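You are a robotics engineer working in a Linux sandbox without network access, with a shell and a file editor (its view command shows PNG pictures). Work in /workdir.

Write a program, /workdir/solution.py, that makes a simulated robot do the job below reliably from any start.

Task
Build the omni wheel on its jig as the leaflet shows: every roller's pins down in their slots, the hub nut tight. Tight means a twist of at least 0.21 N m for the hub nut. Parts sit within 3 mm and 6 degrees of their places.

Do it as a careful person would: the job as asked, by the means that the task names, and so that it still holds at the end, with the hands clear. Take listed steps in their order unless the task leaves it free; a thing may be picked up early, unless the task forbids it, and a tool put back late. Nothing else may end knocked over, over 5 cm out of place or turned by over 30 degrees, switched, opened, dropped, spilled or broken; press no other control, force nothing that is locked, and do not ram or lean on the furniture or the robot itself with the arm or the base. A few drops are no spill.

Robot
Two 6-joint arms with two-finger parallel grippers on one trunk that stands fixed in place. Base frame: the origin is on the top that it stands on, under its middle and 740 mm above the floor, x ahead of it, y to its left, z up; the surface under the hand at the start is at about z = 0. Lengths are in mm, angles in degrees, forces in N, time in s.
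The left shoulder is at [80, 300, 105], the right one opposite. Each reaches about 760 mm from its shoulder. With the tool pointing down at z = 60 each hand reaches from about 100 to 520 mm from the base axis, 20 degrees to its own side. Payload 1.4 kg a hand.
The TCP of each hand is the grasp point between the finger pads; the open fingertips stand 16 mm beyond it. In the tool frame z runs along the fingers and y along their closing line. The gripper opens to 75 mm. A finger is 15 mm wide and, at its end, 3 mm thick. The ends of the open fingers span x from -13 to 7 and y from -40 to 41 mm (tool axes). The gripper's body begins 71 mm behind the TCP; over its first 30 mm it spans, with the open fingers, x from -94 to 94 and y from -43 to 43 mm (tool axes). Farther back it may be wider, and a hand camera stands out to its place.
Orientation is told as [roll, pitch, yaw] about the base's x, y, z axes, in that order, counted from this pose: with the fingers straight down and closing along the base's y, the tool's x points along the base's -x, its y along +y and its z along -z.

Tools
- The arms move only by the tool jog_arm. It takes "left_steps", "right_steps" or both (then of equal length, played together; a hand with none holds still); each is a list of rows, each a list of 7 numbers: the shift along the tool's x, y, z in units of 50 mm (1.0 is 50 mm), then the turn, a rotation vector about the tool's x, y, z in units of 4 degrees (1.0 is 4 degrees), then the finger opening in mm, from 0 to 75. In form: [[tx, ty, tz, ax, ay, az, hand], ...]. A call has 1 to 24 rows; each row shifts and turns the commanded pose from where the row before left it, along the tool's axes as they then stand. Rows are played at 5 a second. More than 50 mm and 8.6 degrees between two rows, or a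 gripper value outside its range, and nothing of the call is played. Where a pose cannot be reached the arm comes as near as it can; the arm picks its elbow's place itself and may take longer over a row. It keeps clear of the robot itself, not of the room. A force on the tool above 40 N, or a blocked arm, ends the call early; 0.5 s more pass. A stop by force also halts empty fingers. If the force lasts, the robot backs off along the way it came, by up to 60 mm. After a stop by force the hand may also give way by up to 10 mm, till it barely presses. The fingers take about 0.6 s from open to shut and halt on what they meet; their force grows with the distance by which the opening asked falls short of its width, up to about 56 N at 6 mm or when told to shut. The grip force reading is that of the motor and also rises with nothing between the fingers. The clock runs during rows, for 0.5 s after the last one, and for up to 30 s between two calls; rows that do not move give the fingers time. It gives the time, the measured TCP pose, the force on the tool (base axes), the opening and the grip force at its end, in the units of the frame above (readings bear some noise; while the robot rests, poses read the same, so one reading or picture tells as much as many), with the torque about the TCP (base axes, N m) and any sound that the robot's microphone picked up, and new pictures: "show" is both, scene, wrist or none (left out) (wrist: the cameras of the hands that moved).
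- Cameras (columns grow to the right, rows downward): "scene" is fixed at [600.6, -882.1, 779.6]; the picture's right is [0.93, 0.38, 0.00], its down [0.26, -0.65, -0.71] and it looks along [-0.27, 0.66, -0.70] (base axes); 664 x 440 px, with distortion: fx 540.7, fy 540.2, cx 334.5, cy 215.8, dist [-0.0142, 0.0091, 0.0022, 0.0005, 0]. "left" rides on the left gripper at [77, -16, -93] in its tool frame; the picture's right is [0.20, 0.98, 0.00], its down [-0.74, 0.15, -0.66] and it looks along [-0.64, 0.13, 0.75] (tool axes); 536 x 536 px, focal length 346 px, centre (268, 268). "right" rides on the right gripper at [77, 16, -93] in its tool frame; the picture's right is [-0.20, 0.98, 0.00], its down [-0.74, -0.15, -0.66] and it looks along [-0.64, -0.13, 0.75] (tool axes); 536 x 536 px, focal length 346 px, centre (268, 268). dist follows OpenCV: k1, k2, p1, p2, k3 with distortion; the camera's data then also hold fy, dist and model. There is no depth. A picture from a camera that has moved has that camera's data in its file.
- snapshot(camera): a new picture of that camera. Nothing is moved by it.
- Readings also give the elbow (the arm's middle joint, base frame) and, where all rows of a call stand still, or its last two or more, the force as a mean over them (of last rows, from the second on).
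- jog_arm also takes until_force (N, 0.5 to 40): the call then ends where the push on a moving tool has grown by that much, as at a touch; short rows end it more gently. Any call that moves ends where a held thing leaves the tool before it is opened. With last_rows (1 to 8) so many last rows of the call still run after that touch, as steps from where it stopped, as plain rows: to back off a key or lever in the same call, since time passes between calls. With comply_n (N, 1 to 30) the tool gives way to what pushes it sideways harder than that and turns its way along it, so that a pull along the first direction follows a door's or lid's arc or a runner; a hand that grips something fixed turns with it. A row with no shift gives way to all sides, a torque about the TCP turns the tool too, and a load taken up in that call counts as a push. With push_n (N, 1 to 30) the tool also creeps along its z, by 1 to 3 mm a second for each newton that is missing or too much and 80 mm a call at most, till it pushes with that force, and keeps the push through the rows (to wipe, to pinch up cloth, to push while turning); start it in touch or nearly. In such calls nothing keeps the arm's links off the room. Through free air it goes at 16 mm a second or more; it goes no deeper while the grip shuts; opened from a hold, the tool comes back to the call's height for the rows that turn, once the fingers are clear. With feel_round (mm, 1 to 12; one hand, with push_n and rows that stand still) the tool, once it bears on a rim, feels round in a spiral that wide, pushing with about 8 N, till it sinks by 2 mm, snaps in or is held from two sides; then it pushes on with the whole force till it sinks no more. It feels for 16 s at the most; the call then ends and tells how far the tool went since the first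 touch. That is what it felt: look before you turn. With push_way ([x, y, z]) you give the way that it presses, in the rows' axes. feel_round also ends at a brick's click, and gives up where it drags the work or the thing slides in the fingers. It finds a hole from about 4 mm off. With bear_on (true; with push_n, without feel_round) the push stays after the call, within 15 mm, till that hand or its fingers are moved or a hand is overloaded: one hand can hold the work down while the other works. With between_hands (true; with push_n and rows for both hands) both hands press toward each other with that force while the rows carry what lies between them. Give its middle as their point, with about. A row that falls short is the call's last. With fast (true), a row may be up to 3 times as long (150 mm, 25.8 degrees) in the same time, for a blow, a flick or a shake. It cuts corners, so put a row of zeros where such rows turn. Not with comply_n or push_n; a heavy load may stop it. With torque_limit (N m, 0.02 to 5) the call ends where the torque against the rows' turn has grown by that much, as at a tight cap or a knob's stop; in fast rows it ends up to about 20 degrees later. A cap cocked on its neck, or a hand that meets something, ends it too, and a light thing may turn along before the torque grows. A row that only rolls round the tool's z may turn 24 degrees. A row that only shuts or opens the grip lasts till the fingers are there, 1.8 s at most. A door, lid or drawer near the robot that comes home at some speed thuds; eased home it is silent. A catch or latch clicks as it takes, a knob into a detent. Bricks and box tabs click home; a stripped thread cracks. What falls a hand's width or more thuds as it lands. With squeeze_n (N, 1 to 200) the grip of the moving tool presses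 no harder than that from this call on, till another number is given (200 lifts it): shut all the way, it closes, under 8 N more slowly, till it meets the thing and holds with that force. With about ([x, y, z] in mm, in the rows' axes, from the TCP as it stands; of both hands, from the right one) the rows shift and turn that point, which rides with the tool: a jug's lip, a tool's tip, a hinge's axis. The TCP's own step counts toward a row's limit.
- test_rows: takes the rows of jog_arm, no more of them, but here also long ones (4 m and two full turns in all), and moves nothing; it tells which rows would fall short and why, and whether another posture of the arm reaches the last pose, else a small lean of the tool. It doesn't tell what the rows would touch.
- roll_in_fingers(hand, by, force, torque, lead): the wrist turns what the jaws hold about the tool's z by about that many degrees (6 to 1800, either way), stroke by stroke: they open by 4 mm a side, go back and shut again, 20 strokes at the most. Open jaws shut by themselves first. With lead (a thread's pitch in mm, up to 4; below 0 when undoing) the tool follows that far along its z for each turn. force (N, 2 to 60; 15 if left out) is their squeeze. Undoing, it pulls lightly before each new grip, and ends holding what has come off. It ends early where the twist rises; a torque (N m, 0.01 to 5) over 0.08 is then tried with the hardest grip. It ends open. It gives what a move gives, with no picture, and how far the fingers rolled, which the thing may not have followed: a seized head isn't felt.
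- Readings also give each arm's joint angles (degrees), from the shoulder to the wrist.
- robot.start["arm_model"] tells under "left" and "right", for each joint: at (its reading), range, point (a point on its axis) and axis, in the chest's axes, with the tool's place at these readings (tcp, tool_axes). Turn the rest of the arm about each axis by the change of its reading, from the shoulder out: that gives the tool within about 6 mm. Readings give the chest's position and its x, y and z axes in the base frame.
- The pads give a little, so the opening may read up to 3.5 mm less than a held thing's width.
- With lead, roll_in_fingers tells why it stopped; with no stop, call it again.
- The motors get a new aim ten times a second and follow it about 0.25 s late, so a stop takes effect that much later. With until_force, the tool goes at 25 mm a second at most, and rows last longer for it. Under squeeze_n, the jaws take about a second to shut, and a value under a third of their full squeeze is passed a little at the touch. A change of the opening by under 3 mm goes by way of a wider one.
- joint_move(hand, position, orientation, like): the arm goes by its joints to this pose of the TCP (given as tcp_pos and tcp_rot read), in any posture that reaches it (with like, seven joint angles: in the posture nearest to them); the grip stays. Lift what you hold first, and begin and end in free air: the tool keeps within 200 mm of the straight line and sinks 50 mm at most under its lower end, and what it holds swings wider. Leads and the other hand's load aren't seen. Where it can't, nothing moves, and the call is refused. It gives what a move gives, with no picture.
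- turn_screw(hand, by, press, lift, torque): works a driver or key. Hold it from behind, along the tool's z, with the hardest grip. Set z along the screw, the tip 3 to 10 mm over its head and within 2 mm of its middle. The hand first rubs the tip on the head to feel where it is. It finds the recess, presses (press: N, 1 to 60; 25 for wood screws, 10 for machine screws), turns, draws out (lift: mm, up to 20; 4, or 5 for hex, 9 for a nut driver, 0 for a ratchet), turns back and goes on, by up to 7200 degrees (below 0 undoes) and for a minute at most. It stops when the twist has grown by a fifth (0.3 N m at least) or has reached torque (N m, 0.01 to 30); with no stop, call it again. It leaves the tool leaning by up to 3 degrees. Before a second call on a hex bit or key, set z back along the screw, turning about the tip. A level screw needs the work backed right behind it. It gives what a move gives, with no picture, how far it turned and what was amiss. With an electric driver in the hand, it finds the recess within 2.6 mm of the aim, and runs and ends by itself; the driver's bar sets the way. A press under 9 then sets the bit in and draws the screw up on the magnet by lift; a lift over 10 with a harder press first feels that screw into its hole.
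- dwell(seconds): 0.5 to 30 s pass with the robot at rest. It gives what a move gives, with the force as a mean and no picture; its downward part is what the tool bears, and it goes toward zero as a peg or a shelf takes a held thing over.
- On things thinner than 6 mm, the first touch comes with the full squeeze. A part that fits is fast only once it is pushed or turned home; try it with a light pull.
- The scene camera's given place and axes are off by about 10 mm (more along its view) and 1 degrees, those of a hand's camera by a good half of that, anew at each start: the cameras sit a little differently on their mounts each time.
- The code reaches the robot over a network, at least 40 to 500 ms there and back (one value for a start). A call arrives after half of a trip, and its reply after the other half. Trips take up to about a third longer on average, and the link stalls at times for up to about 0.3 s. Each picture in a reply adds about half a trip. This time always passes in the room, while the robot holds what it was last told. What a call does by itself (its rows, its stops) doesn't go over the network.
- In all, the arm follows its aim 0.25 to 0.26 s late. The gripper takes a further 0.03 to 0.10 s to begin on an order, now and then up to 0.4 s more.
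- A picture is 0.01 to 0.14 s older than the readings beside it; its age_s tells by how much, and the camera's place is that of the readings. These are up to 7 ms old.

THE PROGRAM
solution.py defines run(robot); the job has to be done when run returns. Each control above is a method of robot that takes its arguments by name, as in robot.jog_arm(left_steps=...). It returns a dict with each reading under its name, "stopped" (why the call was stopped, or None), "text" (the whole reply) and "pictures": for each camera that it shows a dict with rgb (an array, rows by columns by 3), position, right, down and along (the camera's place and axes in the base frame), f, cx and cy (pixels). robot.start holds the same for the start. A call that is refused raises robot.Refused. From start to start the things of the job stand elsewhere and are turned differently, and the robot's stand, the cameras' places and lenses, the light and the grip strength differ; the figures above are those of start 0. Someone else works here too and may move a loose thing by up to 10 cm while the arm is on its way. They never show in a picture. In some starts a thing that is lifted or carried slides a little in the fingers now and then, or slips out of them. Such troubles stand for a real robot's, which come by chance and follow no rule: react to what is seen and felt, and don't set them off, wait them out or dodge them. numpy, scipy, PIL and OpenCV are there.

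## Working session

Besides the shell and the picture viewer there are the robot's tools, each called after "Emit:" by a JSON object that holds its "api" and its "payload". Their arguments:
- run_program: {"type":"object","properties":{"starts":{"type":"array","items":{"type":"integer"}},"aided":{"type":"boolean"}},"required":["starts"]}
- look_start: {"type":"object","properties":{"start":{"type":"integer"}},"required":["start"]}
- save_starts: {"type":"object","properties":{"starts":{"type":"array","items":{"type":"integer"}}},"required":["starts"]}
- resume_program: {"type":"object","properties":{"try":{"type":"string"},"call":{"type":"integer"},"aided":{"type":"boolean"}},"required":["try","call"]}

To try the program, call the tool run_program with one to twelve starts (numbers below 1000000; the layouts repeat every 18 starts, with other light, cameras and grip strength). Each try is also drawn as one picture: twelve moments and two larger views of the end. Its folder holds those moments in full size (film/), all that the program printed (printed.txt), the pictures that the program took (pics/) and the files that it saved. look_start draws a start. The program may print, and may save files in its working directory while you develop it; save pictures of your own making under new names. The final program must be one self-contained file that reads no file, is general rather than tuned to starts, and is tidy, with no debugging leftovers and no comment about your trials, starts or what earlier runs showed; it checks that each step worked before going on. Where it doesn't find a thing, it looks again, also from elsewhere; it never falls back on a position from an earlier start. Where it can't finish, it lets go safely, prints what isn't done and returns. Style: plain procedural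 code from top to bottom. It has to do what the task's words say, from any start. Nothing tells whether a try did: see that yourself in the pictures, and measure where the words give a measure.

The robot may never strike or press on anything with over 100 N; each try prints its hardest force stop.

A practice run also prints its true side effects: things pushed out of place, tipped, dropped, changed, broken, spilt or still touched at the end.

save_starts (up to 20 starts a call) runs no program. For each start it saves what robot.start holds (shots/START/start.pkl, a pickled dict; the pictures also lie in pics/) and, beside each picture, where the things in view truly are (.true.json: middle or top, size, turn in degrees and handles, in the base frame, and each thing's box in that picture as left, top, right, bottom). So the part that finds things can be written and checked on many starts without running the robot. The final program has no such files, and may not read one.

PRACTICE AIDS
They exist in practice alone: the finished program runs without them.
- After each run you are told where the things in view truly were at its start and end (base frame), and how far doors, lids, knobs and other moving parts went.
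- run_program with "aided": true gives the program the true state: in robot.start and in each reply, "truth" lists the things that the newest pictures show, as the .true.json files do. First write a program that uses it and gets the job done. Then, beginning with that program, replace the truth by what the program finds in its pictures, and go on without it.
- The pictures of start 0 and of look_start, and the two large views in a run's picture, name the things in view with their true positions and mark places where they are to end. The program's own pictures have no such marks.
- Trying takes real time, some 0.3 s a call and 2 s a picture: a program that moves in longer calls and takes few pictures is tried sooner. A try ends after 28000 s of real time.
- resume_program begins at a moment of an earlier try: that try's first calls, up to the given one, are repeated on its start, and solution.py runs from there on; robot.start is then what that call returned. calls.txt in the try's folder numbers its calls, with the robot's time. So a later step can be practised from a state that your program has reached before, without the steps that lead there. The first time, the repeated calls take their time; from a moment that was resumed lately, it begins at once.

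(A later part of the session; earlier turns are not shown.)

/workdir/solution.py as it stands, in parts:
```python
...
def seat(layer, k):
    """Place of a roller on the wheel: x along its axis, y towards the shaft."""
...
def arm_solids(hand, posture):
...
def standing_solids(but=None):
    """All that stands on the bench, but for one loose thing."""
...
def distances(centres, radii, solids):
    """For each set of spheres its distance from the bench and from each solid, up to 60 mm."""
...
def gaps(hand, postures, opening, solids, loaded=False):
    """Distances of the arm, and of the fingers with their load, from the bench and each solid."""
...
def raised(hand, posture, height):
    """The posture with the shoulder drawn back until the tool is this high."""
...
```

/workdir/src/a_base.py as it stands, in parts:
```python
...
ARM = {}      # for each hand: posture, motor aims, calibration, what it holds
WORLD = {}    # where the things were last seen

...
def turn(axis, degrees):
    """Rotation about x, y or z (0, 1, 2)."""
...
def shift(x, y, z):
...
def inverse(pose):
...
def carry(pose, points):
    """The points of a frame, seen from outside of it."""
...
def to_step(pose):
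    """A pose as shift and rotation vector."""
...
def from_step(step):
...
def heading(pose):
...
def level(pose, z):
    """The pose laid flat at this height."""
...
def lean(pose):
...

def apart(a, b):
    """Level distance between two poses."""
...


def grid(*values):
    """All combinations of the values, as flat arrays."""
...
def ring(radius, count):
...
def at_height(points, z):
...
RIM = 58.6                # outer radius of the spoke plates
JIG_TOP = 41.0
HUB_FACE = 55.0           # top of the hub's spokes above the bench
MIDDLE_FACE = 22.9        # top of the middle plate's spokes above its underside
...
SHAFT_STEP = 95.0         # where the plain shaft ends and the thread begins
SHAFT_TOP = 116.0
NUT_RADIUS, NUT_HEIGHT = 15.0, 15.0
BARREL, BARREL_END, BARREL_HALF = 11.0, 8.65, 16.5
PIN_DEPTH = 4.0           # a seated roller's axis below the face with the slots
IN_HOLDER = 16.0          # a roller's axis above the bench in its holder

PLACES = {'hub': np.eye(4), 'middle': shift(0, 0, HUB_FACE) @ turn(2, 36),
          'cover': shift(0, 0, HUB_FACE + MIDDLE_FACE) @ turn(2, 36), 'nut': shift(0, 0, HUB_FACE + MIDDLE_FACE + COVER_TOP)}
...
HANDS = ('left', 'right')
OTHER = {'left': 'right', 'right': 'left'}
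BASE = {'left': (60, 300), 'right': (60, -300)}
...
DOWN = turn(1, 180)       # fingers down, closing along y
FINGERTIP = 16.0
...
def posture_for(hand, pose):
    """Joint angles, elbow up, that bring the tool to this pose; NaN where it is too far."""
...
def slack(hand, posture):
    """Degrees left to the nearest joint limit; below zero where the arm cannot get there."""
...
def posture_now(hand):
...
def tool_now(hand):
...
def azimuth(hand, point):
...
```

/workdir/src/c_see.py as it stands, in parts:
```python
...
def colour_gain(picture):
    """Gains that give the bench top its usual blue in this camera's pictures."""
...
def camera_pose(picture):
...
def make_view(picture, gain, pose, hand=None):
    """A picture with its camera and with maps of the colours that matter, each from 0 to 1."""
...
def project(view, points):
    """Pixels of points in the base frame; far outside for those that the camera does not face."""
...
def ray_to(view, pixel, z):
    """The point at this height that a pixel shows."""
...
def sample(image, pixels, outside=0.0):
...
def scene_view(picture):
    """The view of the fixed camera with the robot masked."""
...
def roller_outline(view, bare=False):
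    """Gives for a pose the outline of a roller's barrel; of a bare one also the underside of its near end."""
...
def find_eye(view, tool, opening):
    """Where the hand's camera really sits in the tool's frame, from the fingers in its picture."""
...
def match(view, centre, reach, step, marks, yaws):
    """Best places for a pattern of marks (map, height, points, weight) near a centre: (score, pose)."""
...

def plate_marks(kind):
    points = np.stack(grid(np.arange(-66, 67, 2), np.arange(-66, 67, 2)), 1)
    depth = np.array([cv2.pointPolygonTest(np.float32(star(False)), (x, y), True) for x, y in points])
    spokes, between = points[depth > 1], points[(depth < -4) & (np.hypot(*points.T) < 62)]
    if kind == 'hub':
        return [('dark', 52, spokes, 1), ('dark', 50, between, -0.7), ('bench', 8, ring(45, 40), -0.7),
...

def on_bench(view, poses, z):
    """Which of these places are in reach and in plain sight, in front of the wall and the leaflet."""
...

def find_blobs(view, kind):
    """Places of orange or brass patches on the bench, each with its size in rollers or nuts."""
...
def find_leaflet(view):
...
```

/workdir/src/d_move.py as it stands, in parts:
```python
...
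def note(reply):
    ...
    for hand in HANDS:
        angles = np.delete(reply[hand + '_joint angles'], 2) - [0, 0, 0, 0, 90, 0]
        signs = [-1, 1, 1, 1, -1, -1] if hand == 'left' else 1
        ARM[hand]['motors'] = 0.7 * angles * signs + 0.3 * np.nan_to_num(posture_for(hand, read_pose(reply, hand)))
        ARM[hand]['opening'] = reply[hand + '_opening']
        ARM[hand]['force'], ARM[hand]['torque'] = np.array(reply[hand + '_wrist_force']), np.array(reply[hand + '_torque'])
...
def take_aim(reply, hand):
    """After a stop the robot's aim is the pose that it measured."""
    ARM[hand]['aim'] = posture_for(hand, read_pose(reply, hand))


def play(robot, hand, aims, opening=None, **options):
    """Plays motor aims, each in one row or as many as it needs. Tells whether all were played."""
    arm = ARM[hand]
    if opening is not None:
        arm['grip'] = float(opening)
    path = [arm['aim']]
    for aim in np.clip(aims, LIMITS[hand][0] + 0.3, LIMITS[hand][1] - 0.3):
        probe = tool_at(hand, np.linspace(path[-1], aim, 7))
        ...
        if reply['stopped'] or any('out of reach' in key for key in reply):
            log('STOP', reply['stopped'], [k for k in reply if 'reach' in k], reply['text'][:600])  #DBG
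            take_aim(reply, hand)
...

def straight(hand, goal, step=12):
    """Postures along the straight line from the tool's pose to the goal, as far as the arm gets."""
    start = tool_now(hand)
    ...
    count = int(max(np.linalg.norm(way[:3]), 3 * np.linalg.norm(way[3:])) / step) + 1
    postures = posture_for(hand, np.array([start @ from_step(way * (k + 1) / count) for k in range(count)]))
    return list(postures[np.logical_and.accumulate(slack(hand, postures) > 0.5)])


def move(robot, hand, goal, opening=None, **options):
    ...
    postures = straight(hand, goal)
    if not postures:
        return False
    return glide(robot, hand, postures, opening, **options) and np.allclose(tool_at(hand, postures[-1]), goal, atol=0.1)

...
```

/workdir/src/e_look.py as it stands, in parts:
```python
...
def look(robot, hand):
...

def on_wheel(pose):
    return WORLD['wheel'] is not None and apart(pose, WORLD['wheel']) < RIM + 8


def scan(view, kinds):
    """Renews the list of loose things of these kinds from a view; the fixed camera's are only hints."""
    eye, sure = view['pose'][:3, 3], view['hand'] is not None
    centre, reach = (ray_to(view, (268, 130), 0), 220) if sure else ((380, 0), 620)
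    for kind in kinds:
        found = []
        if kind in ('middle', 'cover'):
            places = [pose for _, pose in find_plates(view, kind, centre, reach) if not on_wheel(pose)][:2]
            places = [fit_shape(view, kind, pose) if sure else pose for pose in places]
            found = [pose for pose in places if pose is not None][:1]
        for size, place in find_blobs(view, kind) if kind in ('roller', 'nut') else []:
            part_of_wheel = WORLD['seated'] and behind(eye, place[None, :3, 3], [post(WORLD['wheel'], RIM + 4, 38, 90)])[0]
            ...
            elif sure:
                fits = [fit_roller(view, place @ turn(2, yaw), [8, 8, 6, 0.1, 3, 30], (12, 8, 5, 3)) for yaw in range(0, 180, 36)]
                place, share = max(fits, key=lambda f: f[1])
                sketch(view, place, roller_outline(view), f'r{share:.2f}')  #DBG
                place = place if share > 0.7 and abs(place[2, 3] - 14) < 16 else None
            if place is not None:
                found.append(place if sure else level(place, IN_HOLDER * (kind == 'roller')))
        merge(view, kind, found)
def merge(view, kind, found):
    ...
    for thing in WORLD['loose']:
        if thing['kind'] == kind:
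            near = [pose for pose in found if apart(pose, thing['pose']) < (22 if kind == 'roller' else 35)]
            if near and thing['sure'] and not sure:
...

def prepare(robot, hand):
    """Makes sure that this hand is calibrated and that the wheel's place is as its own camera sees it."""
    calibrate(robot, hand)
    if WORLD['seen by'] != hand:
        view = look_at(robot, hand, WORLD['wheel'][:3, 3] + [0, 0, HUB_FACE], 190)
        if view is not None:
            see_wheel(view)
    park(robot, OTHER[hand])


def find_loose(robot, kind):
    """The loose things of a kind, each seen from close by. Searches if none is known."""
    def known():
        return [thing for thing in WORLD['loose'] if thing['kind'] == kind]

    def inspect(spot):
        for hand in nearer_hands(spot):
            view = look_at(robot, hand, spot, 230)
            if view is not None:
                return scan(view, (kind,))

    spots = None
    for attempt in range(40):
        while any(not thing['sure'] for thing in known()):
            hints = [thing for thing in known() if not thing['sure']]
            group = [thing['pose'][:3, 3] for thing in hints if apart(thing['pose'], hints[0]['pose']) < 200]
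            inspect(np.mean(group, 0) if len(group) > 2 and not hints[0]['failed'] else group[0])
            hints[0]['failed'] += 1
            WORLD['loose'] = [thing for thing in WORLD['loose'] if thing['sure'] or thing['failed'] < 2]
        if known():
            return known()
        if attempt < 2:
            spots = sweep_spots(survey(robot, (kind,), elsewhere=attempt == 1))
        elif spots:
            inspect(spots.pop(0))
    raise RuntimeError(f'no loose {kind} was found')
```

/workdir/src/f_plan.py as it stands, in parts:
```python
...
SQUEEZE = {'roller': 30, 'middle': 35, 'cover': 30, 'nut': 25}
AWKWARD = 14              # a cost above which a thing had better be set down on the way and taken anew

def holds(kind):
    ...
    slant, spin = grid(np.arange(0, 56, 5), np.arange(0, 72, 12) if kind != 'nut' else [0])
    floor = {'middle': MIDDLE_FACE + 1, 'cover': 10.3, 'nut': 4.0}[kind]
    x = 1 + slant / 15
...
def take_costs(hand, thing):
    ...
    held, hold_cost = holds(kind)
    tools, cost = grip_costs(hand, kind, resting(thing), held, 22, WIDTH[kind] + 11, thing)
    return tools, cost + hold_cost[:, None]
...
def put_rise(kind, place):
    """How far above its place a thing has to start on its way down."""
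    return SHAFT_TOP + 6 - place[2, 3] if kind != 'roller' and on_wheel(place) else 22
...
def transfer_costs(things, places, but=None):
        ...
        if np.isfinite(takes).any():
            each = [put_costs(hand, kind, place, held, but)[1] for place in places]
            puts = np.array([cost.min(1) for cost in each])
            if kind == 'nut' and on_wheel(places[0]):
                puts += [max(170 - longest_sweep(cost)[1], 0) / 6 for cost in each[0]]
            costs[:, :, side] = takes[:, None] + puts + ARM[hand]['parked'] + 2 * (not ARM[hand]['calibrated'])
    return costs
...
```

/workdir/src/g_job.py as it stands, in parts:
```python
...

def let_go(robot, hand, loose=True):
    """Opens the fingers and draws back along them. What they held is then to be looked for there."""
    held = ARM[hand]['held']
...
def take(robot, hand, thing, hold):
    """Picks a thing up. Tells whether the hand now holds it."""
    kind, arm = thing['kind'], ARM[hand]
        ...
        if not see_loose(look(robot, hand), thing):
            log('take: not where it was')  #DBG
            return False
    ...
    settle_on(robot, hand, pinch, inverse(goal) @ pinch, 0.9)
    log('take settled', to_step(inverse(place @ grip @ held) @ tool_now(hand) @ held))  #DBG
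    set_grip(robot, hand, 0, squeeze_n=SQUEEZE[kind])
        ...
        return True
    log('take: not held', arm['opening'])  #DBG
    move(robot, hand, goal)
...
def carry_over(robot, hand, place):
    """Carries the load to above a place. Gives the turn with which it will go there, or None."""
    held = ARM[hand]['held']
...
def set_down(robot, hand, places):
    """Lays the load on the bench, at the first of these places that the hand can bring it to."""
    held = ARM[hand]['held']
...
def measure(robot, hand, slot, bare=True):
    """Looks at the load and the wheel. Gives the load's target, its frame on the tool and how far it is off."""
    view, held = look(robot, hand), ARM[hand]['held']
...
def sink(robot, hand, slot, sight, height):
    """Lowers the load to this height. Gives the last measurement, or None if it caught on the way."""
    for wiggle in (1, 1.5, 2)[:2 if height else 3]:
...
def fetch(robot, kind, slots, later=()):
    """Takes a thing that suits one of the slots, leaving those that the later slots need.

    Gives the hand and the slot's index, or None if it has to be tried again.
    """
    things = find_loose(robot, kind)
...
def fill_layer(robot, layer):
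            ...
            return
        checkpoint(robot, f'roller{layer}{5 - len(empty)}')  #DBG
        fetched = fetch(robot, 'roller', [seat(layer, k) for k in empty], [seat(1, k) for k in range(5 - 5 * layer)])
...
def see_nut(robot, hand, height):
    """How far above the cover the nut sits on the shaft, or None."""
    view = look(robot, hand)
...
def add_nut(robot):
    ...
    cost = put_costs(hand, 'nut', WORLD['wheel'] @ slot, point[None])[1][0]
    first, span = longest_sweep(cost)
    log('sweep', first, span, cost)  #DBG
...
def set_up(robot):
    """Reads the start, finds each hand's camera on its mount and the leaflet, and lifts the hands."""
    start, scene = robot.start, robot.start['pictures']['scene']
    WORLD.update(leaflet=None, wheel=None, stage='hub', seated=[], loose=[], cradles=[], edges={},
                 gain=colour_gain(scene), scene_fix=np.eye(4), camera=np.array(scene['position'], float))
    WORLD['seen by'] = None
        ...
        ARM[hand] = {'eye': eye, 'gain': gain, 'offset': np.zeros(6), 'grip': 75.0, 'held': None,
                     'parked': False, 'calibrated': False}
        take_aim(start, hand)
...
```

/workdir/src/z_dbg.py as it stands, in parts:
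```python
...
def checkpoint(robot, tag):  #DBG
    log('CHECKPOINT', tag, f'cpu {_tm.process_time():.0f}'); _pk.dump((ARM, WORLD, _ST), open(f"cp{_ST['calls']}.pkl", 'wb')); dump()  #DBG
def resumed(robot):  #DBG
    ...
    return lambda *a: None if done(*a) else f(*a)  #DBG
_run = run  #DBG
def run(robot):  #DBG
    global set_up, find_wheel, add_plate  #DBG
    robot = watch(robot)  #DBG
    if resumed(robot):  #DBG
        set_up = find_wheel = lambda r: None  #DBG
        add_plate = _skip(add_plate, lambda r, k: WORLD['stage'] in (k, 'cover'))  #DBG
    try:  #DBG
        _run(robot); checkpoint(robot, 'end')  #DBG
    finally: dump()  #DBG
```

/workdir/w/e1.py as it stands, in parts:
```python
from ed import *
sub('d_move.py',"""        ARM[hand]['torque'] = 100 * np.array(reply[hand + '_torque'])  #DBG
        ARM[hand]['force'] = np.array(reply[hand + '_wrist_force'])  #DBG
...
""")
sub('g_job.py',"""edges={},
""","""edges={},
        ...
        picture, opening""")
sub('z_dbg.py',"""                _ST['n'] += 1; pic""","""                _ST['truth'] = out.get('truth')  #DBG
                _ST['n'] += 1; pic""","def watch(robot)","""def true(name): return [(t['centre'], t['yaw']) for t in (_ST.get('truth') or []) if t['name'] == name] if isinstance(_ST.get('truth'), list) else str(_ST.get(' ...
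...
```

```bash
cd /workdir/w; cat > e2.py <<'EOF'
from ed import *
# ---- moving
sub('d_move.py',"""        angles = np.delete(reply[hand + '_joint angles'], 2) - [0, 0, 0, 0, 90, 0]
        signs = [-1, 1, 1, 1, -1, -1] if hand == 'left' else 1
        ARM[hand]['motors'] = 0.7 * angles * signs + 0.3 * np.nan_to_num(posture_for(hand, read_pose(reply, hand)))
""","""        angles = np.delete(reply[hand + '_joint angles'], 2) - [0, 0, 0, 0, 90, 0]
        angles *= [-1, 1, 1, 1, -1, -1] if hand == 'left' else 1
        ARM[hand]['motors'] = angles + 0.3 * np.clip(np.nan_to_num(posture_for(hand, read_pose(reply, hand)) - angles), -0.2, 0.2)
""","""    ARM[hand]['aim'] = posture_for(hand, read_pose(reply, hand))
""","""    aim = posture_for(hand, read_pose(reply, hand))
    ARM[hand]['aim'] = aim if np.isfinite(aim).all() else ARM[hand]['motors']
""","""    postures = posture_for(hand, np.array([start @ from_step(way * (k + 1) / count) for k in range(count)]))
    return list(postures[np.logical_and.accumulate(slack(hand, postures) > 0.5)])
""","""    return along(hand, np.array([start @ from_step(way * (k + 1) / count) for k in range(count)]))
""","def straight(hand, goal",'''def along(hand, poses):
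    """Postures for these poses of the tool, as far as the arm gets."""
    postures = posture_for(hand, poses)
    return list(postures[np.logical_and.accumulate(slack(hand, postures) > 0.5)])


def straight(hand, goal''',"to the goal, as far as the arm gets.","to the goal.",
"""    arm = ARM[hand]
    here, aims = arm['motors'], []
""","""    arm = ARM[hand]
    here, aims = arm['motors'], []
    if not corners:
        return False
""","""    if not postures:
        return False
    return glide""","""    return glide""", "reply['text'][:600])","ARM[hand]['opening'], ARM[hand]['force'])")
sub('a_base.py',"SHAFT_TOP = 116.0\n","SHAFT_TOP = 116.0\nTHREAD_START = 7.0        # the nut slides down the shaft to this height above the cover\n",
"def apart(a, b):",'''def distance_from(hand, point):
    return np.hypot(point[0] - BASE[hand][0], point[1] - BASE[hand][1])


def apart(a, b):''')
sub('a_base.py','''def distance_from(hand, point):
    return np.hypot(point[0] - BASE[hand][0], point[1] - BASE[hand][1])


''','')
# ---- seeing
sub('c_see.py',"""def on_bench(view, poses, z):""",'''def find_on_top(view, kind, centre, z, reach):
    """Likely poses of the hub or a plate that lies at this height, over other parts."""
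    colour, top = ('light', z + 20) if kind == 'middle' else ('dark', z + (52 if kind == 'hub' else 6))
    spokes, between = star_points()
    found = match(view, centre, reach, 2.0, [(colour, top, spokes, 1), (colour, top, between, -0.6)], np.arange(0, 72, 4))
    return [shift(0, 0, z) @ pose for score, pose in found[:2] if score > 0.25]


def on_bench(view, poses, z):''',"""def plate_marks(kind):
    points =""",'''def star_points():
    """Points on a plate's spokes, and points between them."""
    points =''',"""    spokes, between = points[depth > 1], points[(depth < -4) & (np.hypot(*points.T) < 62)]
""","""    return points[depth > 1], points[(depth < -4) & (np.hypot(*points.T) < 62)]


def plate_marks(kind):
    spokes, between = star_points()
""")
func('c_see.py','find_blobs','''
def patches(view, kind, z):
    """Places at this height of the patches that have the colour and about the size of a roller or the nut."""
    colour, area, most = (view['orange'], 700, 6) if kind == 'roller' else (view['brass'], 800, 2)
    mask = np.uint8(colour * view.get('unexplained', 1) > 0.5)
    mask = cv2.morphologyEx(mask, cv2.MORPH_CLOSE, np.ones((3, 3) if view['hand'] else (1, 1), np.uint8))
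    _, _, stats, centres = cv2.connectedComponentsWithStats(mask, connectivity=4)
    found = []
    for pixels, centre in zip(stats[1:, cv2.CC_STAT_AREA], centres[1:]):
        point = ray_to(view, centre, z)
        depth = (point - view['pose'][:3, 3]) @ view['pose'][:3, 2]
        if pixels > 10 and 0.22 < pixels * (depth / view['focal'][0]) ** 2 / area < most:
            found.append(shift(*point))
    return found


def find_blobs(view, kind):
    """Places on the bench where a roller or the nut may lie."""
    z = IN_HOLDER if kind == 'roller' else 10
    found = [place for place in patches(view, kind, z)
             if sample(view['bench'], project(view, at_height(ring(55, 24) + place[:2, 3], 0)), 0.5).mean() > 0.15]
    return [place for place, ok in zip(found, on_bench(view, found, z)) if ok] if found else []
''')
# ---- looking
func('e_look.py','on_wheel','''
def on_wheel(pose):
    return WORLD['wheel'] is not None and apart(pose, WORLD['wheel']) < RIM + 8


def fit_lying_roller(view, places):
    """Pose of a roller that lies, turned any way, at one of these places; or None."""
    fits = [fit_roller(view, place @ turn(2, yaw), [8, 8, 6, 0.1, 3 + 12 * on_wheel(place), 30], (12, 8, 5, 3))
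            for place in places for yaw in range(0, 180, 36)]
    pose, share = max(fits, key=lambda f: f[1])
    sketch(view, pose, roller_outline(view), f'r{share:.2f}')  #DBG
    return pose if share > 0.7 else None
''')
sub('e_look.py',"for size, place in find_blobs","for place in find_blobs","""                fits = [fit_roller(view, place @ turn(2, yaw), [8, 8, 6, 0.1, 3, 30], (12, 8, 5, 3)) for yaw in range(0, 180, 36)]
                place, share = max(fits, key=lambda f: f[1])
                sketch(view, place, roller_outline(view), f'r{share:.2f}')  #DBG
                place = place if share > 0.7 and abs(place[2, 3] - 14) < 16 else None
            if place is not None:
""","""                place = fit_lying_roller(view, [place])
            if place is not None and -14 < place[2, 3] < 32:
""","""        if thing['kind'] == kind:
            near""","""        if thing['kind'] == kind and not (thing['sure'] and on_wheel(thing['pose'])):
            near""")
func('e_look.py','prepare','''
def prepare(robot, hand):
    """Makes sure that this hand is calibrated and that the wheel's place is as its own camera sees it."""
    calibrate(robot, hand)
    if WORLD['seen by'] != hand:
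        view = look_at(robot, hand, WORLD['wheel'][:3, 3] + [0, 0, HUB_FACE], 190)
        if view is not None:
            see_wheel(view)
    park(robot, OTHER[hand])


def views_of_wheel(robot):
    """Views of the wheel from above, one after the other, from several sides."""
    point = WORLD['wheel'][:3, 3] + [0, 0, HUB_FACE + 10]
    hand = WORLD['seen by'] or nearer_hands(point)[0]
    for distance, roll in ((190, None), (230, 0), (290, 60), (290, -60)):
        view = look_at(robot, hand, point, distance, roll)
        if view is not None:
            yield view


def follow_wheel(view):
    """Measures the wheel in a view, also if it has been shifted. Tells whether it could."""
    stage, before = WORLD['stage'], WORLD['wheel']
    if see_wheel(view) is not None:
        return True
    for pose in find_on_top(view, stage, before[:3, 3], PLACES[stage][2, 3], 130):
        turns = pose @ inverse(PLACES[stage]) @ turn(2, np.arange(0, 360, 72))
        WORLD['wheel'] = min(turns, key=lambda wheel: abs(heading(inverse(before) @ wheel)))
        if see_wheel(view) is not None:
            return True
    WORLD['wheel'] = before
    return False


def roller_is_seated(view, slot):
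    """Whether the view shows a roller with both its pins down in these slots."""
    place = WORLD['last seen'] @ slot
    pose, share = fit_roller(view, place, [0.6, 0.6, 5, 0.1, 6, 1.5], (8, 5, 3))
    miss = to_step(inverse(place) @ pose)
    sketch(view, pose, roller_outline(view), f's{share:.2f}')  #DBG
    log('SEATED', miss, share)  #DBG
    return share > 0.6 and miss[2] + 0.35 * abs(miss[4]) < 3 and abs(miss[1]) < 2


def find_strays(view, kind):
    """Poses of the rollers or the nut that lie on the wheel or under it without being in a place."""
    view['unexplained'] = np.ones_like(view['orange'])
    barrel = np.vstack([at_height(ring(BARREL + 1.5, 12), x) for x in (-BARREL_HALF - 1.5, BARREL_HALF + 1.5)])[:, ::-1]
    for layer, k in WORLD['seated'] if kind == 'roller' else []:
        pixels = project(view, carry(WORLD['last seen'] @ seat(layer, k), barrel))
        cv2.fillConvexPoly(view['unexplained'], cv2.convexHull(np.int32(pixels)), 0)
    face, found = {'hub': HUB_FACE, 'middle': HUB_FACE + MIDDLE_FACE, 'cover': HUB_FACE + MIDDLE_FACE + 8}[WORLD['stage']], []
    for patch in patches(view, kind, face):
        pixel = project(view, patch[None, :3, 3])[0]
        places = [place for place in (shift(*ray_to(view, pixel, z)) for z in (face + 11, face - 3, 19, face + 27)) if on_wheel(place)]
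        if places and kind == 'roller':
            found.append(fit_lying_roller(view, places))
        elif places:
            found.append(next((pose for pose in (fit_shape(view, kind, place @ shift(0, 0, -10)) for place in places) if pose is not None), None))
    return [pose for pose in found if pose is not None and on_wheel(pose)]


def list_strays(kind, poses):
    """Puts these in place of the loose things of a kind that were known to be on the wheel."""
    WORLD['loose'] = [t for t in WORLD['loose'] if t['kind'] != kind or not (t['sure'] and on_wheel(t['pose']))]
    WORLD['loose'] += [{'kind': kind, 'pose': pose, 'sure': True, 'failed': 0} for pose in poses]
    log('STRAYS', kind, [to_step(inverse(WORLD['wheel']) @ pose) for pose in poses])  #DBG


def check_rollers(robot):
    """Looks which slots of the open layer hold a roller, and whether one lies about on the wheel."""
    layer, seated, seen = int(WORLD['stage'] == 'middle'), set(), 0
    expected = {place for place in WORLD['seated'] if place[0] == layer}
    for view in views_of_wheel(robot):
        if follow_wheel(view):
            seated |= {(layer, k) for k in range(5) if roller_is_seated(view, seat(layer, k))}
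            WORLD['seated'] = [place for place in WORLD['seated'] if place[0] != layer] + sorted(seated)
            list_strays('roller', find_strays(view, 'roller'))
            seen += 1
            if expected <= seated or seen == 2:
                return
    if not seen:
        raise RuntimeError('the wheel cannot be seen')


def part_on_wheel(view, kind):
    """Pose of a plate or the nut that lies on the wheel, or None."""
    place = WORLD['last seen'] @ PLACES[kind]
    if kind == 'nut':
        see_wheel(view)
        pose = fit_shape(view, kind, WORLD['last seen'] @ PLACES[kind] @ shift(0, 0, THREAD_START))
        return pose if pose is not None else next(iter(find_strays(view, kind)), None)
    for guess in [place] + find_on_top(view, kind, place[:3, 3], place[2, 3] + 7, 50):
        pose = fit_shape(view, kind, guess)
        if pose is not None and pose[2, 3] > place[2, 3] - 6:
            return pose
    return None


def is_in_place(kind, pose):
    """Whether a plate is down on its place, or the nut on the shaft."""
    if pose is None:
        return False
    miss = inverse(WORLD['last seen'] @ PLACES[kind]) @ pose
    log('IN PLACE', kind, to_step(miss))  #DBG
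    if kind == 'nut':
        return apart(miss, np.eye(4)) < 4 and miss[2, 3] < THREAD_START + 5 and lean(miss) < 8
    return apart(miss, np.eye(4)) < 8 and miss[2, 3] < 2.2 and lean(miss) < 2 and abs((heading(miss) + 36) % 72 - 36) < 6


def check_part(robot, hand, kind):
    """Whether a plate or the nut is in its place. If it lies on the wheel otherwise, it is listed as loose."""
    pose = part_on_wheel(look(robot, hand), kind)
    for _, view in zip(range(0 if is_in_place(kind, pose) else 2), views_of_wheel(robot)):
        again = part_on_wheel(view, kind)
        pose = pose if again is None else again
        if again is not None:
            break
    list_strays(kind, [] if pose is None or is_in_place(kind, pose) else [pose])
    return is_in_place(kind, pose)
''')
sub('e_look.py',"""        if attempt < 2:
            spots = sweep_spots(survey(robot, (kind,), elsewhere=attempt == 1))
""","""        if attempt in (0, 2):
            spots = sweep_spots(survey(robot, (kind,), elsewhere=attempt == 2))
        elif attempt == 1 and kind in ('roller', 'nut'):
            for view in views_of_wheel(robot):
                if follow_wheel(view):
                    list_strays(kind, find_strays(view, kind))
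                if known():
                    break
""")
# ---- planning
sub('f_plan.py',"grip_costs(hand, kind, resting(thing), held, 22, WIDTH[kind] + 11, thing)","grip_costs(hand, kind, resting(thing), held, put_rise(kind, thing['pose']), WIDTH[kind] + 11, thing)",
'''"""How far above its place a thing has to start on its way down."""''','''"""How far straight above a place a thing is free to be carried."""''',
"""            each = [put_costs(hand, kind, place, held, but)[1] for place in places]
            puts = np.array([cost.min(1) for cost in each])
            if kind == 'nut' and on_wheel(places[0]):
                puts += [max(170 - longest_sweep(cost)[1], 0) / 6 for cost in each[0]]
""","""            puts = np.array([put_costs(hand, kind, place, held, but)[1].min(1) for place in places])
""","'nut': 4.0}","'nut': 3.5}")
func('f_plan.py','longest_sweep','')
open('/workdir/src/f_plan.py','a').write('''

def hooks(hand, thing):
    """Poses of the tool that get hold of a thing too far to take, and a cost for each.

    A plate is pinched by the head of a spoke; behind anything else go the shut fingertips.
    """
    kind, pose = thing['kind'], resting(thing)
    if kind in ('middle', 'cover'):
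        yaw, slant = grid(np.arange(0, 360, 72), np.arange(24, 56, 3))
        tips = pose @ turn(2, yaw) @ shift(-52, 0, 11 if kind == 'middle' else 2) @ turn(1, -slant) @ DOWN @ shift(-7, 0, 0)
        return tips @ shift(0, 0, -FINGERTIP), slant
    roll, slant, beyond = grid((-85, 85), np.arange(39, 64, 3), np.arange(16, 33, 4))
    ahead = shift(*pose[:2, 3], 0) @ turn(2, azimuth(hand, pose[:3, 3]))
    return ahead @ shift(beyond, 0, 8) @ turn(1, -slant) @ DOWN @ turn(2, roll) @ shift(4, 0, -FINGERTIP), slant - 2 * beyond


def plan_pull(thing):
    """The hand, the tool's pose and the shift with which a far thing is drawn nearer, or None."""
    solids, plans = standing_solids(thing), []
    radius = RIM if thing['kind'] in ('middle', 'cover') else 22
    for hand in HANDS:
        tools, cost = hooks(hand, thing)
        for aside, length in zip(*grid((0, -20, 20, -40, 40), (90, 60))):
            pull = shift(*-length * turn(2, azimuth(hand, thing['pose'][:3, 3]) + aside)[:3, 0])
            track = at_height(thing['pose'][:2, 3] + np.outer((0.5, 1), pull[:2, 3]), 8)
            stations = posture_for(hand, np.array([tools, shift(0, 0, 14) @ tools, pull @ tools]))
            ok = slack(hand, stations).min(0) > 3
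            if ok.any() and distances(track[None], np.full(2, radius), solids)[0, 1:].min() > 5:
                body, fingers = gaps(hand, stations[::2, ok].reshape(-1, 6), 2 * (radius == RIM) * 24, solids)
                room = np.minimum(body.min(1), fingers[:, 1:].min(1)).reshape(2, -1).min(0)
                total = cost[ok] + abs(aside) / 4 - length / 6 + 0.3 * np.maximum(10 - room, 0) ** 2
                plans += [(t, hand, tool, pull) for t, tool, free in zip(total, tools[ok], room > 1) if free]
    log('pulls', len(plans), min([p[0] for p in plans] + [999]))  #DBG
    return min(plans, key=lambda plan: plan[0])[1:] if plans else None


def plan_strokes(nut):
    """The hand and the hold that turn the nut best, the yaw at which a stroke begins and how far it goes."""
    held, hold_cost = holds('nut')
    plans = []
    for hand in HANDS:
        costs = grip_costs(hand, 'nut', WORLD['wheel'] @ PLACES['nut'], held, THREAD_START + 4, STROKE_OPENING, nut)[1]
        for hold, extra, cost in zip(held, hold_cost, costs):
            easy, step = np.tile(cost[::-1] < 12, 2), 360 / len(cost)
            runs = [np.argmin(np.r_[easy[k:k + len(cost)], False]) for k in range(len(cost))]
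            span = min(step * (max(runs) - 1), 192)
            first = 360 - step * (np.argmax(runs) + 1 + (max(runs) - 1 - span / step) // 2)
            plans.append((span - 8 * extra + 30 * (hand == WORLD['seen by']), hand, hold, first, span))
    return max(plans, key=lambda plan: plan[0])[1:]
''')
sub('f_plan.py',"AWKWARD = 14 ","STROKE_OPENING = 42\nAWKWARD = 14 ","2 * (radius == RIM) * 24","PINCH_OPENING * (radius == RIM)","STROKE_OPENING = 42\n","STROKE_OPENING, PINCH_OPENING = 42, 50\n")
EOF
python3 e2.py
cat > /tmp/new_g.py <<'EOF'
def let_go(robot, hand, loose=True):
    """Opens the fingers and draws back along them. What they held is then to be looked for there."""
    held = ARM[hand]['held']
    if loose:
        pose = level(tool_now(hand) @ held['pose'], BARREL * (held['kind'] == 'roller'))
        WORLD['loose'].append({'kind': held['kind'], 'pose': pose, 'sure': False, 'failed': 0})
    set_grip(robot, hand, max(WIDTH[held['kind']], ARM[hand]['opening']) + 7, 3)
    ARM[hand]['held'] = None
    move(robot, hand, tool_now(hand) @ shift(0, 0, -28))


def approach(robot, hand, thing, tool, opening, over=0):
    """Brings the tool to a pose at a thing, or so far over it, looking on the way. Gives that pose anew, or None."""
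    grip = inverse(resting(thing)) @ tool
    hovers = posture_for(hand, shift(0, 0, over) @ tool @ shift(0, 0, -np.arange(44, 27, -4)))
    thing['failed'] += 1
    if not travel(robot, hand, hovers[np.argmax(slack(hand, hovers) > 2)], opening):
        return None
    for back in (20, 0):
        if not see_loose(look(robot, hand), thing):
            log('take: not where it was')  #DBG
            return None
        place = thing['pose'] if lean(thing['pose']) > 7 else level(thing['pose'], thing['pose'][2, 3])
        log('take', thing['kind'], to_step(inverse(place @ grip) @ tool_now(hand)), 'at', place[:3, 3], thing['pose'][2, :3])  #DBG
        move(robot, hand, shift(0, 0, over) @ place @ grip @ shift(0, 0, -back))
    goal = shift(0, 0, over) @ place @ grip
    pinch = shift(*(goal @ [0, 0, 11, 1])[:3])
    settle_on(robot, hand, pinch, inverse(goal) @ pinch, 0.9 + over / 10)
    log('take settled', to_step(inverse(pinch) @ tool_now(hand) @ inverse(goal) @ pinch), posture_now(hand))  #DBG
    return place @ grip


def take(robot, hand, thing, hold):
    """Picks a thing up. Tells whether the hand now holds it."""
    kind, arm = thing['kind'], ARM[hand]
    held = holds(kind)[0][hold]
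    tools, cost = (a[hold] for a in take_costs(hand, thing))
    if not np.isfinite(cost.min()):
        return False
    goal = approach(robot, hand, thing, tools[cost.argmin()], WIDTH[kind] + (11 if kind == 'roller' else 16))
    if goal is None:
        return False
    set_grip(robot, hand, 0, squeeze_n=SQUEEZE[kind])
    WORLD['loose'] = [t for t in WORLD['loose'] if t is not thing]
    arm['held'] = {'kind': kind, 'pose': held}
    if holding(hand):
        move(robot, hand, shift(0, 0, put_rise(kind, thing['pose'])) @ tool_now(hand))
    if holding(hand) and see_held(look(robot, hand)):
        log('held', arm['opening'], to_step(inverse(held) @ arm['held']['pose']))  #DBG
        return True
    log('take: not held', arm['opening'])  #DBG
    if holding(hand):
        move(robot, hand, goal, touch=True)
    let_go(robot, hand)
    return False


def draw_nearer(robot, thing):
    """Slides a thing that is too far to take towards an arm."""
    plan, pinched = plan_pull(thing), thing['kind'] in ('middle', 'cover')
    if plan is None:
        raise RuntimeError(f"the {NAMES[thing['kind']]} is out of reach")
    hand, tool, pull = plan
    prepare(robot, hand)
    goal = approach(robot, hand, thing, tool, PINCH_OPENING if pinched else 1, 0 if pinched else 14)
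    if goal is None:
        return
    if pinched:
        set_grip(robot, hand, 0, squeeze_n=20)
    else:
        goal = shift(0, 0, -3) @ goal
        move(robot, hand, goal, touch=True)
    look(robot, hand)  #DBG
    glide(robot, hand, along(hand, shift(*np.outer(pull[:3, 3], np.linspace(0.1, 1, 16))) @ goal), touch=True)
    look(robot, hand)  #DBG
    log('pulled', to_step(inverse(pull @ goal) @ tool_now(hand)), ARM[hand]['opening'], ARM[hand]['force'])  #DBG
    if pinched:
        set_grip(robot, hand, PINCH_OPENING, 3)
    move(robot, hand, shift(0, 0, 30) @ tool_now(hand))
    thing.update(pose=pull @ thing['pose'], sure=False, failed=0)


def carry_over(robot, hand, place):
    """Carries the load to above a place. Gives the turn with which it will go there, or None."""
    held = ARM[hand]['held']
    tools, cost = (a[0] for a in put_costs(hand, held['kind'], place, held['pose'][None]))
    for k in np.argsort(cost)[:3]:
        above = shift(0, 0, put_rise(held['kind'], place)) @ tools[k]
        if np.isfinite(cost[k]) and holding(hand) and travel(robot, hand, posture_for(hand, above)) and holding(hand):
            return spins(held['kind'])[0][k]
    return None


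def set_down(robot, hand, places):
    """Lays the load on the bench, at the first of these places that the hand can bring it to."""
    held = ARM[hand]['held']
    for place in places:
        spin = carry_over(robot, hand, place) if holding(hand) else None
        if spin is not None:
            see_held(look(robot, hand))
            move(robot, hand, shift(0, 0, -2.5) @ place @ spin @ inverse(held['pose']), touch=True)
            break
    let_go(robot, hand)


def put_aside(robot, hand):
    """Lays a load that could not be mounted on the bench, to be taken anew."""
    held, places = ARM[hand]['held'], []
    log('PUT ASIDE', holding(hand))  #DBG
    if holding(hand):
        move(robot, hand, shift(0, 0, max(put_rise(held['kind'], tool_now(hand) @ held['pose']), 10)) @ tool_now(hand))
        places = bare_spots(survey(robot, ()), held['kind'])
        places.sort(key=lambda place: put_costs(hand, held['kind'], place, held['pose'][None])[1].min())
    set_down(robot, hand, places)


def fetch(robot, kind, slots, later=()):
    """Takes a thing that suits one of the slots, leaving those that the later slots need.

    Gives the hand and the slot's index, or None if it has to be tried again.
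    """
    things = find_loose(robot, kind)
    things = [thing for thing in things if on_wheel(thing['pose'])] or things
    costs = transfer_costs(things, [WORLD['wheel'] @ slot for slot in [*slots, *later]], things[0] if len(things) == 1 else None)
    best = costs.min((2, 3))
    pairs = zip(*linear_sum_assignment(np.minimum(best, 200) - 1000 * (np.arange(best.shape[1]) < len(slots))))
    row, index = min((pair for pair in pairs if pair[1] < len(slots)), key=lambda pair: best[pair])
    thing, costs, spots = things[row], costs[row, index] - 8 * things[row]['failed'], None
    log('PLAN', kind, costs.min(), thing['pose'][:3, 3], index)  #DBG
    easiest = min(take_costs(hand, thing)[1].min() for hand in HANDS)
    if easiest > AWKWARD * 2 and min(np.linalg.norm(thing['pose'][:2, 3] - BASE[hand]) for hand in HANDS) > 600:
        return draw_nearer(robot, thing)
    if costs.min() > AWKWARD:
        places = bare_spots(survey(robot, ()), kind)
        if places:
            first = transfer_costs([dict(thing, failed=0)], places, thing)[0]
            second = transfer_costs([dict(thing, pose=place, failed=0) for place in places], [WORLD['wheel'] @ slots[index]], thing)[:, 0]
            total = first.min((1, 2)) + second.min((1, 2))
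            log('RELAY', total.min(), places[total.argmin()][:3, 3])  #DBG
            if total.min() < costs.min() - 4:
                costs, spots = first[total.argmin()], [places[k] for k in np.argsort(total)]
    if not np.isfinite(costs.min()):
        raise RuntimeError(f'there is no way to take the {NAMES[kind]}')
    side, hold = np.unravel_index(costs.argmin(), costs.shape)
    hand = HANDS[side]
    prepare(robot, hand)
    if not take(robot, hand, thing, hold):
        return None
    if spots is not None:
        return set_down(robot, hand, spots)
    return hand, index


# ---------------------------------------------------------------- mounting

NUDGES = np.array([[0, 0], [0.7, 0], [-0.7, 0], [0, 0.7], [0, -0.7], [1.3, 0], [-1.3, 0]])


def measure(robot, hand, slot, bare=True):
    """Looks at the load and the wheel. Gives the load's target, its frame on the tool and how far it is off."""
    view, held = look(robot, hand), ARM[hand]['held']
    seen = see_held(view, bare)
    load = view['tool'] @ held['pose']
    if held['kind'] in ('roller', 'nut') or load[2, 3] > slot[2, 3] + 22:     # lower down a plate hides the wheel
        see_wheel(view, [(held['kind'], load)] * (held['kind'] != 'roller'))
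    target = WORLD['last seen'] @ slot
    if held['kind'] == 'roller':
        load = upright(load, target[:3, 2])
    miss = to_step(inverse(target) @ load)
    log('   miss', miss, 'held', seen, to_step(held['pose'])[:3], 'wheel', to_step(WORLD['last seen']), ARM[hand]['force'], ARM[hand]['opening'])  #DBG
    return target, inverse(view['tool']) @ load, miss


def line_up(robot, hand, slot, height, tolerance):
    """Brings the load to this height right above its slot. Gives the last measurement, or None."""
    for tries_left in range(6, -1, -1):
        if not holding(hand):
            return None
        target, point, miss = measure(robot, hand, slot)
        goal = target @ shift(0, 0, height)
        if WORLD['seen by'] != hand:
            return None
        if not tries_left:
            break
        if abs(miss[2] - height) > 5 or np.hypot(*miss[:2]) > 6 or np.hypot(*miss[3:5]) > 2.5:
            move(robot, hand, goal @ inverse(point))
        elif abs(miss[2] - height) > 2:
            glide(robot, hand, [solve(hand, goal, point, SHOULDER_AND_WRIST)], shake=TREMOR)
        elif np.hypot(*miss[:2]) > tolerance or abs(miss[5]) > 2 * tolerance:
            glide(robot, hand, [solve(hand, goal, point, WRIST)], shake=TREMOR)
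        else:
            break
    return (target, point, miss) if np.hypot(*miss[:2]) < 3 else None


def sink(robot, hand, slot, sight, height):
    """Lowers the load to this height. Gives the last measurement, or None if it caught on the way."""
    for wiggle in (1, 1.5, 2)[:2 if height else 3]:
        target, point, miss = sight
        goal = target @ shift(0, 0, height - wiggle + (height > 0))
        way = straight(hand, goal @ inverse(point), 6) if miss[2] - height > 12 else [solve(hand, goal, point, SHOULDER_AND_WRIST)]
        glide(robot, hand, way, shake=TREMOR * wiggle, touch=True)
        log('  sink', height, wiggle)  #DBG
        if not holding(hand):
            break
        sight = measure(robot, hand, slot, bare=False)
        if sight[2][2] < height + 2.2:
            return sight
    return None


def descent(kind, slot):
    """The stages of a load's way down: height and tolerance for lining up, the heights to sink to, the nudges."""
    if kind == 'roller':
        return [(15.5, 0.5, (7, 0), shift(NUDGES[:, 0], 0.6 * NUDGES[:, 1], 0))]
    over_shaft = SHAFT_TOP + 4 - slot[2, 3]
    if kind == 'nut':
        return [(over_shaft, 0.4, (14, THREAD_START), shift(*0.7 * NUDGES.T, 0))]
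    onto_shaft = (over_shaft - 14, over_shaft - 28) if kind == 'middle' else (over_shaft - 14,)
    return [(over_shaft, 0.8, onto_shaft, shift(*NUDGES.T, 0)), (11, 0.6, (0,), turn(2, NUDGES[:, 0] + NUDGES[:, 1] / 2))]


def mount(robot, hand, slot):
    """Lowers the load onto its place on the wheel and lets go. What does not go down is laid aside."""
    kind = ARM[hand]['held']['kind']
    spin = carry_over(robot, hand, WORLD['wheel'] @ slot)
    if spin is None:
        return put_aside(robot, hand)
    slot, WORLD['seen by'] = slot @ turn(2, heading(spin)), None
    for clear, tolerance, heights, nudges in descent(kind, slot):
        for nudge in nudges:
            log(' line up', clear, to_step(nudge))  #DBG
            sight = line_up(robot, hand, slot @ nudge, clear, tolerance)
            for height in heights:
                sight = sight and sink(robot, hand, slot @ nudge if height else slot, sight, height)
            if sight or not holding(hand) or WORLD['seen by'] is None:
                break
        if not sight:
            return put_aside(robot, hand)
    let_go(robot, hand, loose=False)
    return True


def fill_layer(robot, layer):
    """Lays rollers into the five pairs of slots, until a look at the whole wheel shows all of them down."""
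    for _ in range(24):
        empty = [k for k in range(5) if (layer, k) not in WORLD['seated']]
        strays = [t for t in WORLD['loose'] if t['kind'] == 'roller' and t['sure'] and on_wheel(t['pose']) and t['pose'][2, 3] > JIG_TOP]
        if not empty and not strays:
            return
        checkpoint(robot, f'roller{layer}{5 - len(empty)}')  #DBG
        fetched = fetch(robot, 'roller', [seat(layer, k) for k in empty or [0]], [seat(1, k) for k in range(5 - 5 * layer)])
        if fetched and not empty:
            put_aside(robot, fetched[0])
        elif fetched:
            hand, k = fetched[0], empty[fetched[1]]
            view = mount(robot, hand, seat(layer, k)) and look(robot, hand)
            seated = view and see_wheel(view) is not None and roller_is_seated(view, seat(layer, k))
            if seated:
                WORLD['seated'].append((layer, k))
            if not seated or len(empty) == 1:
                check_rollers(robot)
    raise RuntimeError('the rollers do not go down into their slots')


def add_part(robot, kind):
    """Sets a plate or the nut onto the shaft. Tells whether it is in its place."""
    for _ in range(8):
        checkpoint(robot, kind)  #DBG
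        fetched = fetch(robot, kind, [PLACES[kind]])
        if fetched:
            mount(robot, fetched[0], PLACES[kind])
            if check_part(robot, fetched[0], kind):
                WORLD['loose'] = [thing for thing in WORLD['loose'] if thing['kind'] != kind]
                return True
            if not any(thing['kind'] == kind and thing['sure'] for thing in WORLD['loose']):
                break
    return False


# ---------------------------------------------------------------- the nut

TWIST = 0.33              # N m to be read at rest: well over the 0.21 asked for, as the reading bears friction


def nut_height(robot, hand, guess):
    """How far above the cover the nut sits on the shaft, or None."""
    view = look(robot, hand)
    place = PLACES['nut'] @ shift(0, 0, guess)
    wheel = see_wheel(view, [('nut', WORLD['last seen'] @ place)])
    pose = None if wheel is None else fit_shape(view, 'nut', wheel @ place)
    log('nut', true('hub nut'), None if wheel is None else to_step(wheel))  #DBG
    return (inverse(wheel @ PLACES['nut']) @ pose)[2, 3] if is_in_place('nut', pose) else None


def twist(hand, nut):
    """The torque, in N m, with which the hand turns the nut clockwise."""
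    lever = (tool_now(hand) - nut)[:3, 3] / 1000
    return (ARM[hand]['torque'] + np.cross(lever, ARM[hand]['force']))[2]


def pull_tight(robot, hand, nut, hold):
    """Turns the gripped nut on in small steps. Gives the greatest twist that was read."""
    most = 0
    for angle in range(4, 41, 4):
        if not glide(robot, hand, along(hand, nut @ shift(0, 0, -1.5) @ turn(2, [-angle]) @ inverse(hold)), touch=True):
            break
        most = max(most, twist(hand, nut))
        log('  twist', angle, twist(hand, nut), heading(inverse(nut) @ tool_now(hand) @ hold), ARM[hand]['opening'])  #DBG
        if most > TWIST or (angle >= 12 and most < 0.09):
            break
    return most


def tighten_nut(robot):
    """Runs the nut down stroke by stroke and pulls it tight. Gives the twist that was read."""
    checkpoint(robot, 'tighten')  #DBG
    thing = {'kind': 'nut', 'pose': WORLD['wheel'] @ PLACES['nut'] @ shift(0, 0, THREAD_START), 'sure': True, 'failed': 0}
    WORLD['loose'].append(thing)
    hand, hold, first, span = plan_strokes(thing)
    log('strokes', hand, to_step(hold), first, span)  #DBG
    prepare(robot, hand)
    slot, angles = PLACES['nut'] @ turn(2, first), np.linspace(0, span, int(span / 7.5) + 2)
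    strokes = along(hand, WORLD['wheel'] @ slot @ turn(2, -angles) @ inverse(hold))
    park(robot, OTHER[hand], [solid for posture in strokes[::4] for solid in arm_solids(hand, posture)])
    hover = WORLD['wheel'] @ slot @ shift(0, 0, THREAD_START) @ inverse(hold) @ shift(0, 0, -28)
    if span < 24 or not travel(robot, hand, posture_for(hand, hover), STROKE_OPENING):
        raise RuntimeError('there is no room to turn the nut')
    height, press, drift, snug, unseen = THREAD_START, 1.5, None, False, 0
    for _ in range(int(3600 / span) + 12):
        seen = nut_height(robot, hand, height)
        unseen = unseen + 1 if seen is None else 0
        if unseen > 3:
            break
        if seen is not None:
            press, height = (min(press + 0.5, 4) if seen > height - 0.15 and seen > 2 else 1.5), seen
        wheel = WORLD['last seen']
        nut = level(wheel @ slot, (wheel @ slot)[2, 3] + height)
        if np.linalg.norm((tool_now(hand) @ hold - nut)[:3, 3]) > 6:
            move(robot, hand, nut @ inverse(hold))
        settle_on(robot, hand, nut, hold, 1.2, 2)
        set_grip(robot, hand, 0, squeeze_n=200 if snug else 35)
        log('regrip', to_step(inverse(nut) @ tool_now(hand) @ hold), ARM[hand]['opening'])  #DBG
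        ARM[hand]['held'] = {'kind': 'nut', 'pose': hold}
        poses = shift(*np.outer(np.zeros(3) if drift is None else drift, angles / span)) @ nut @ turn(2, -angles) @ inverse(hold)
        gripped = 25 < ARM[hand]['opening'] < 32
        if gripped and snug:
            reached = pull_tight(robot, hand, nut, hold)
            if reached > TWIST and height < 1.5:
                let_go(robot, hand, loose=False)
                return reached
            if reached > TWIST:     # it binds before it is down: ease it back
                glide(robot, hand, along(hand, nut @ turn(2, [0, 6, 12]) @ inverse(hold)), touch=True)
            snug = reached > 0.12
        elif gripped:
            snug = not glide(robot, hand, along(hand, shift(0, 0, -press) @ poses[1:]), touch=True, torque_limit=0.15)
            log('turned', snug, twist(hand, nut), ARM[hand]['opening'], to_step(inverse(nut) @ tool_now(hand) @ hold))  #DBG
            snug = snug or twist(hand, nut) > 0.15
        set_grip(robot, hand, STROKE_OPENING, 3)
        ARM[hand]['held'] = None
        behind_tool = np.linalg.norm(poses - tool_now(hand), axis=(1, 2), ord='fro').argmin() if False else np.abs(posture_for(hand, poses) - posture_now(hand)).max(1)
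        reached_step = int(np.nanargmin(behind_tool))
        if drift is None and reached_step == len(poses) - 1 and nut_height(robot, hand, height) is not None:
            drift = ((WORLD['last seen'] - wheel) @ [0, 0, JIG_TOP, 1])[:3]
        glide(robot, hand, along(hand, poses[max(reached_step - 1, 0)::-1]))
    move(robot, hand, tool_now(hand) @ shift(0, 0, -28))
    raise RuntimeError('the nut does not get tight')


# ---------------------------------------------------------------- the job

def set_up(robot):
    """Reads the start, finds each hand's camera on its mount and the leaflet, and lifts the hands."""
    start, scene = robot.start, robot.start['pictures']['scene']
    WORLD.update({'leaflet': None, 'wheel': None, 'seen by': None, 'stage': 'hub', 'seated': [], 'loose': [], 'cradles': [],
                  'edges': {}, 'gain': colour_gain(scene), 'scene_fix': np.eye(4), 'camera': np.array(scene['position'], float)})
    for hand in HANDS:
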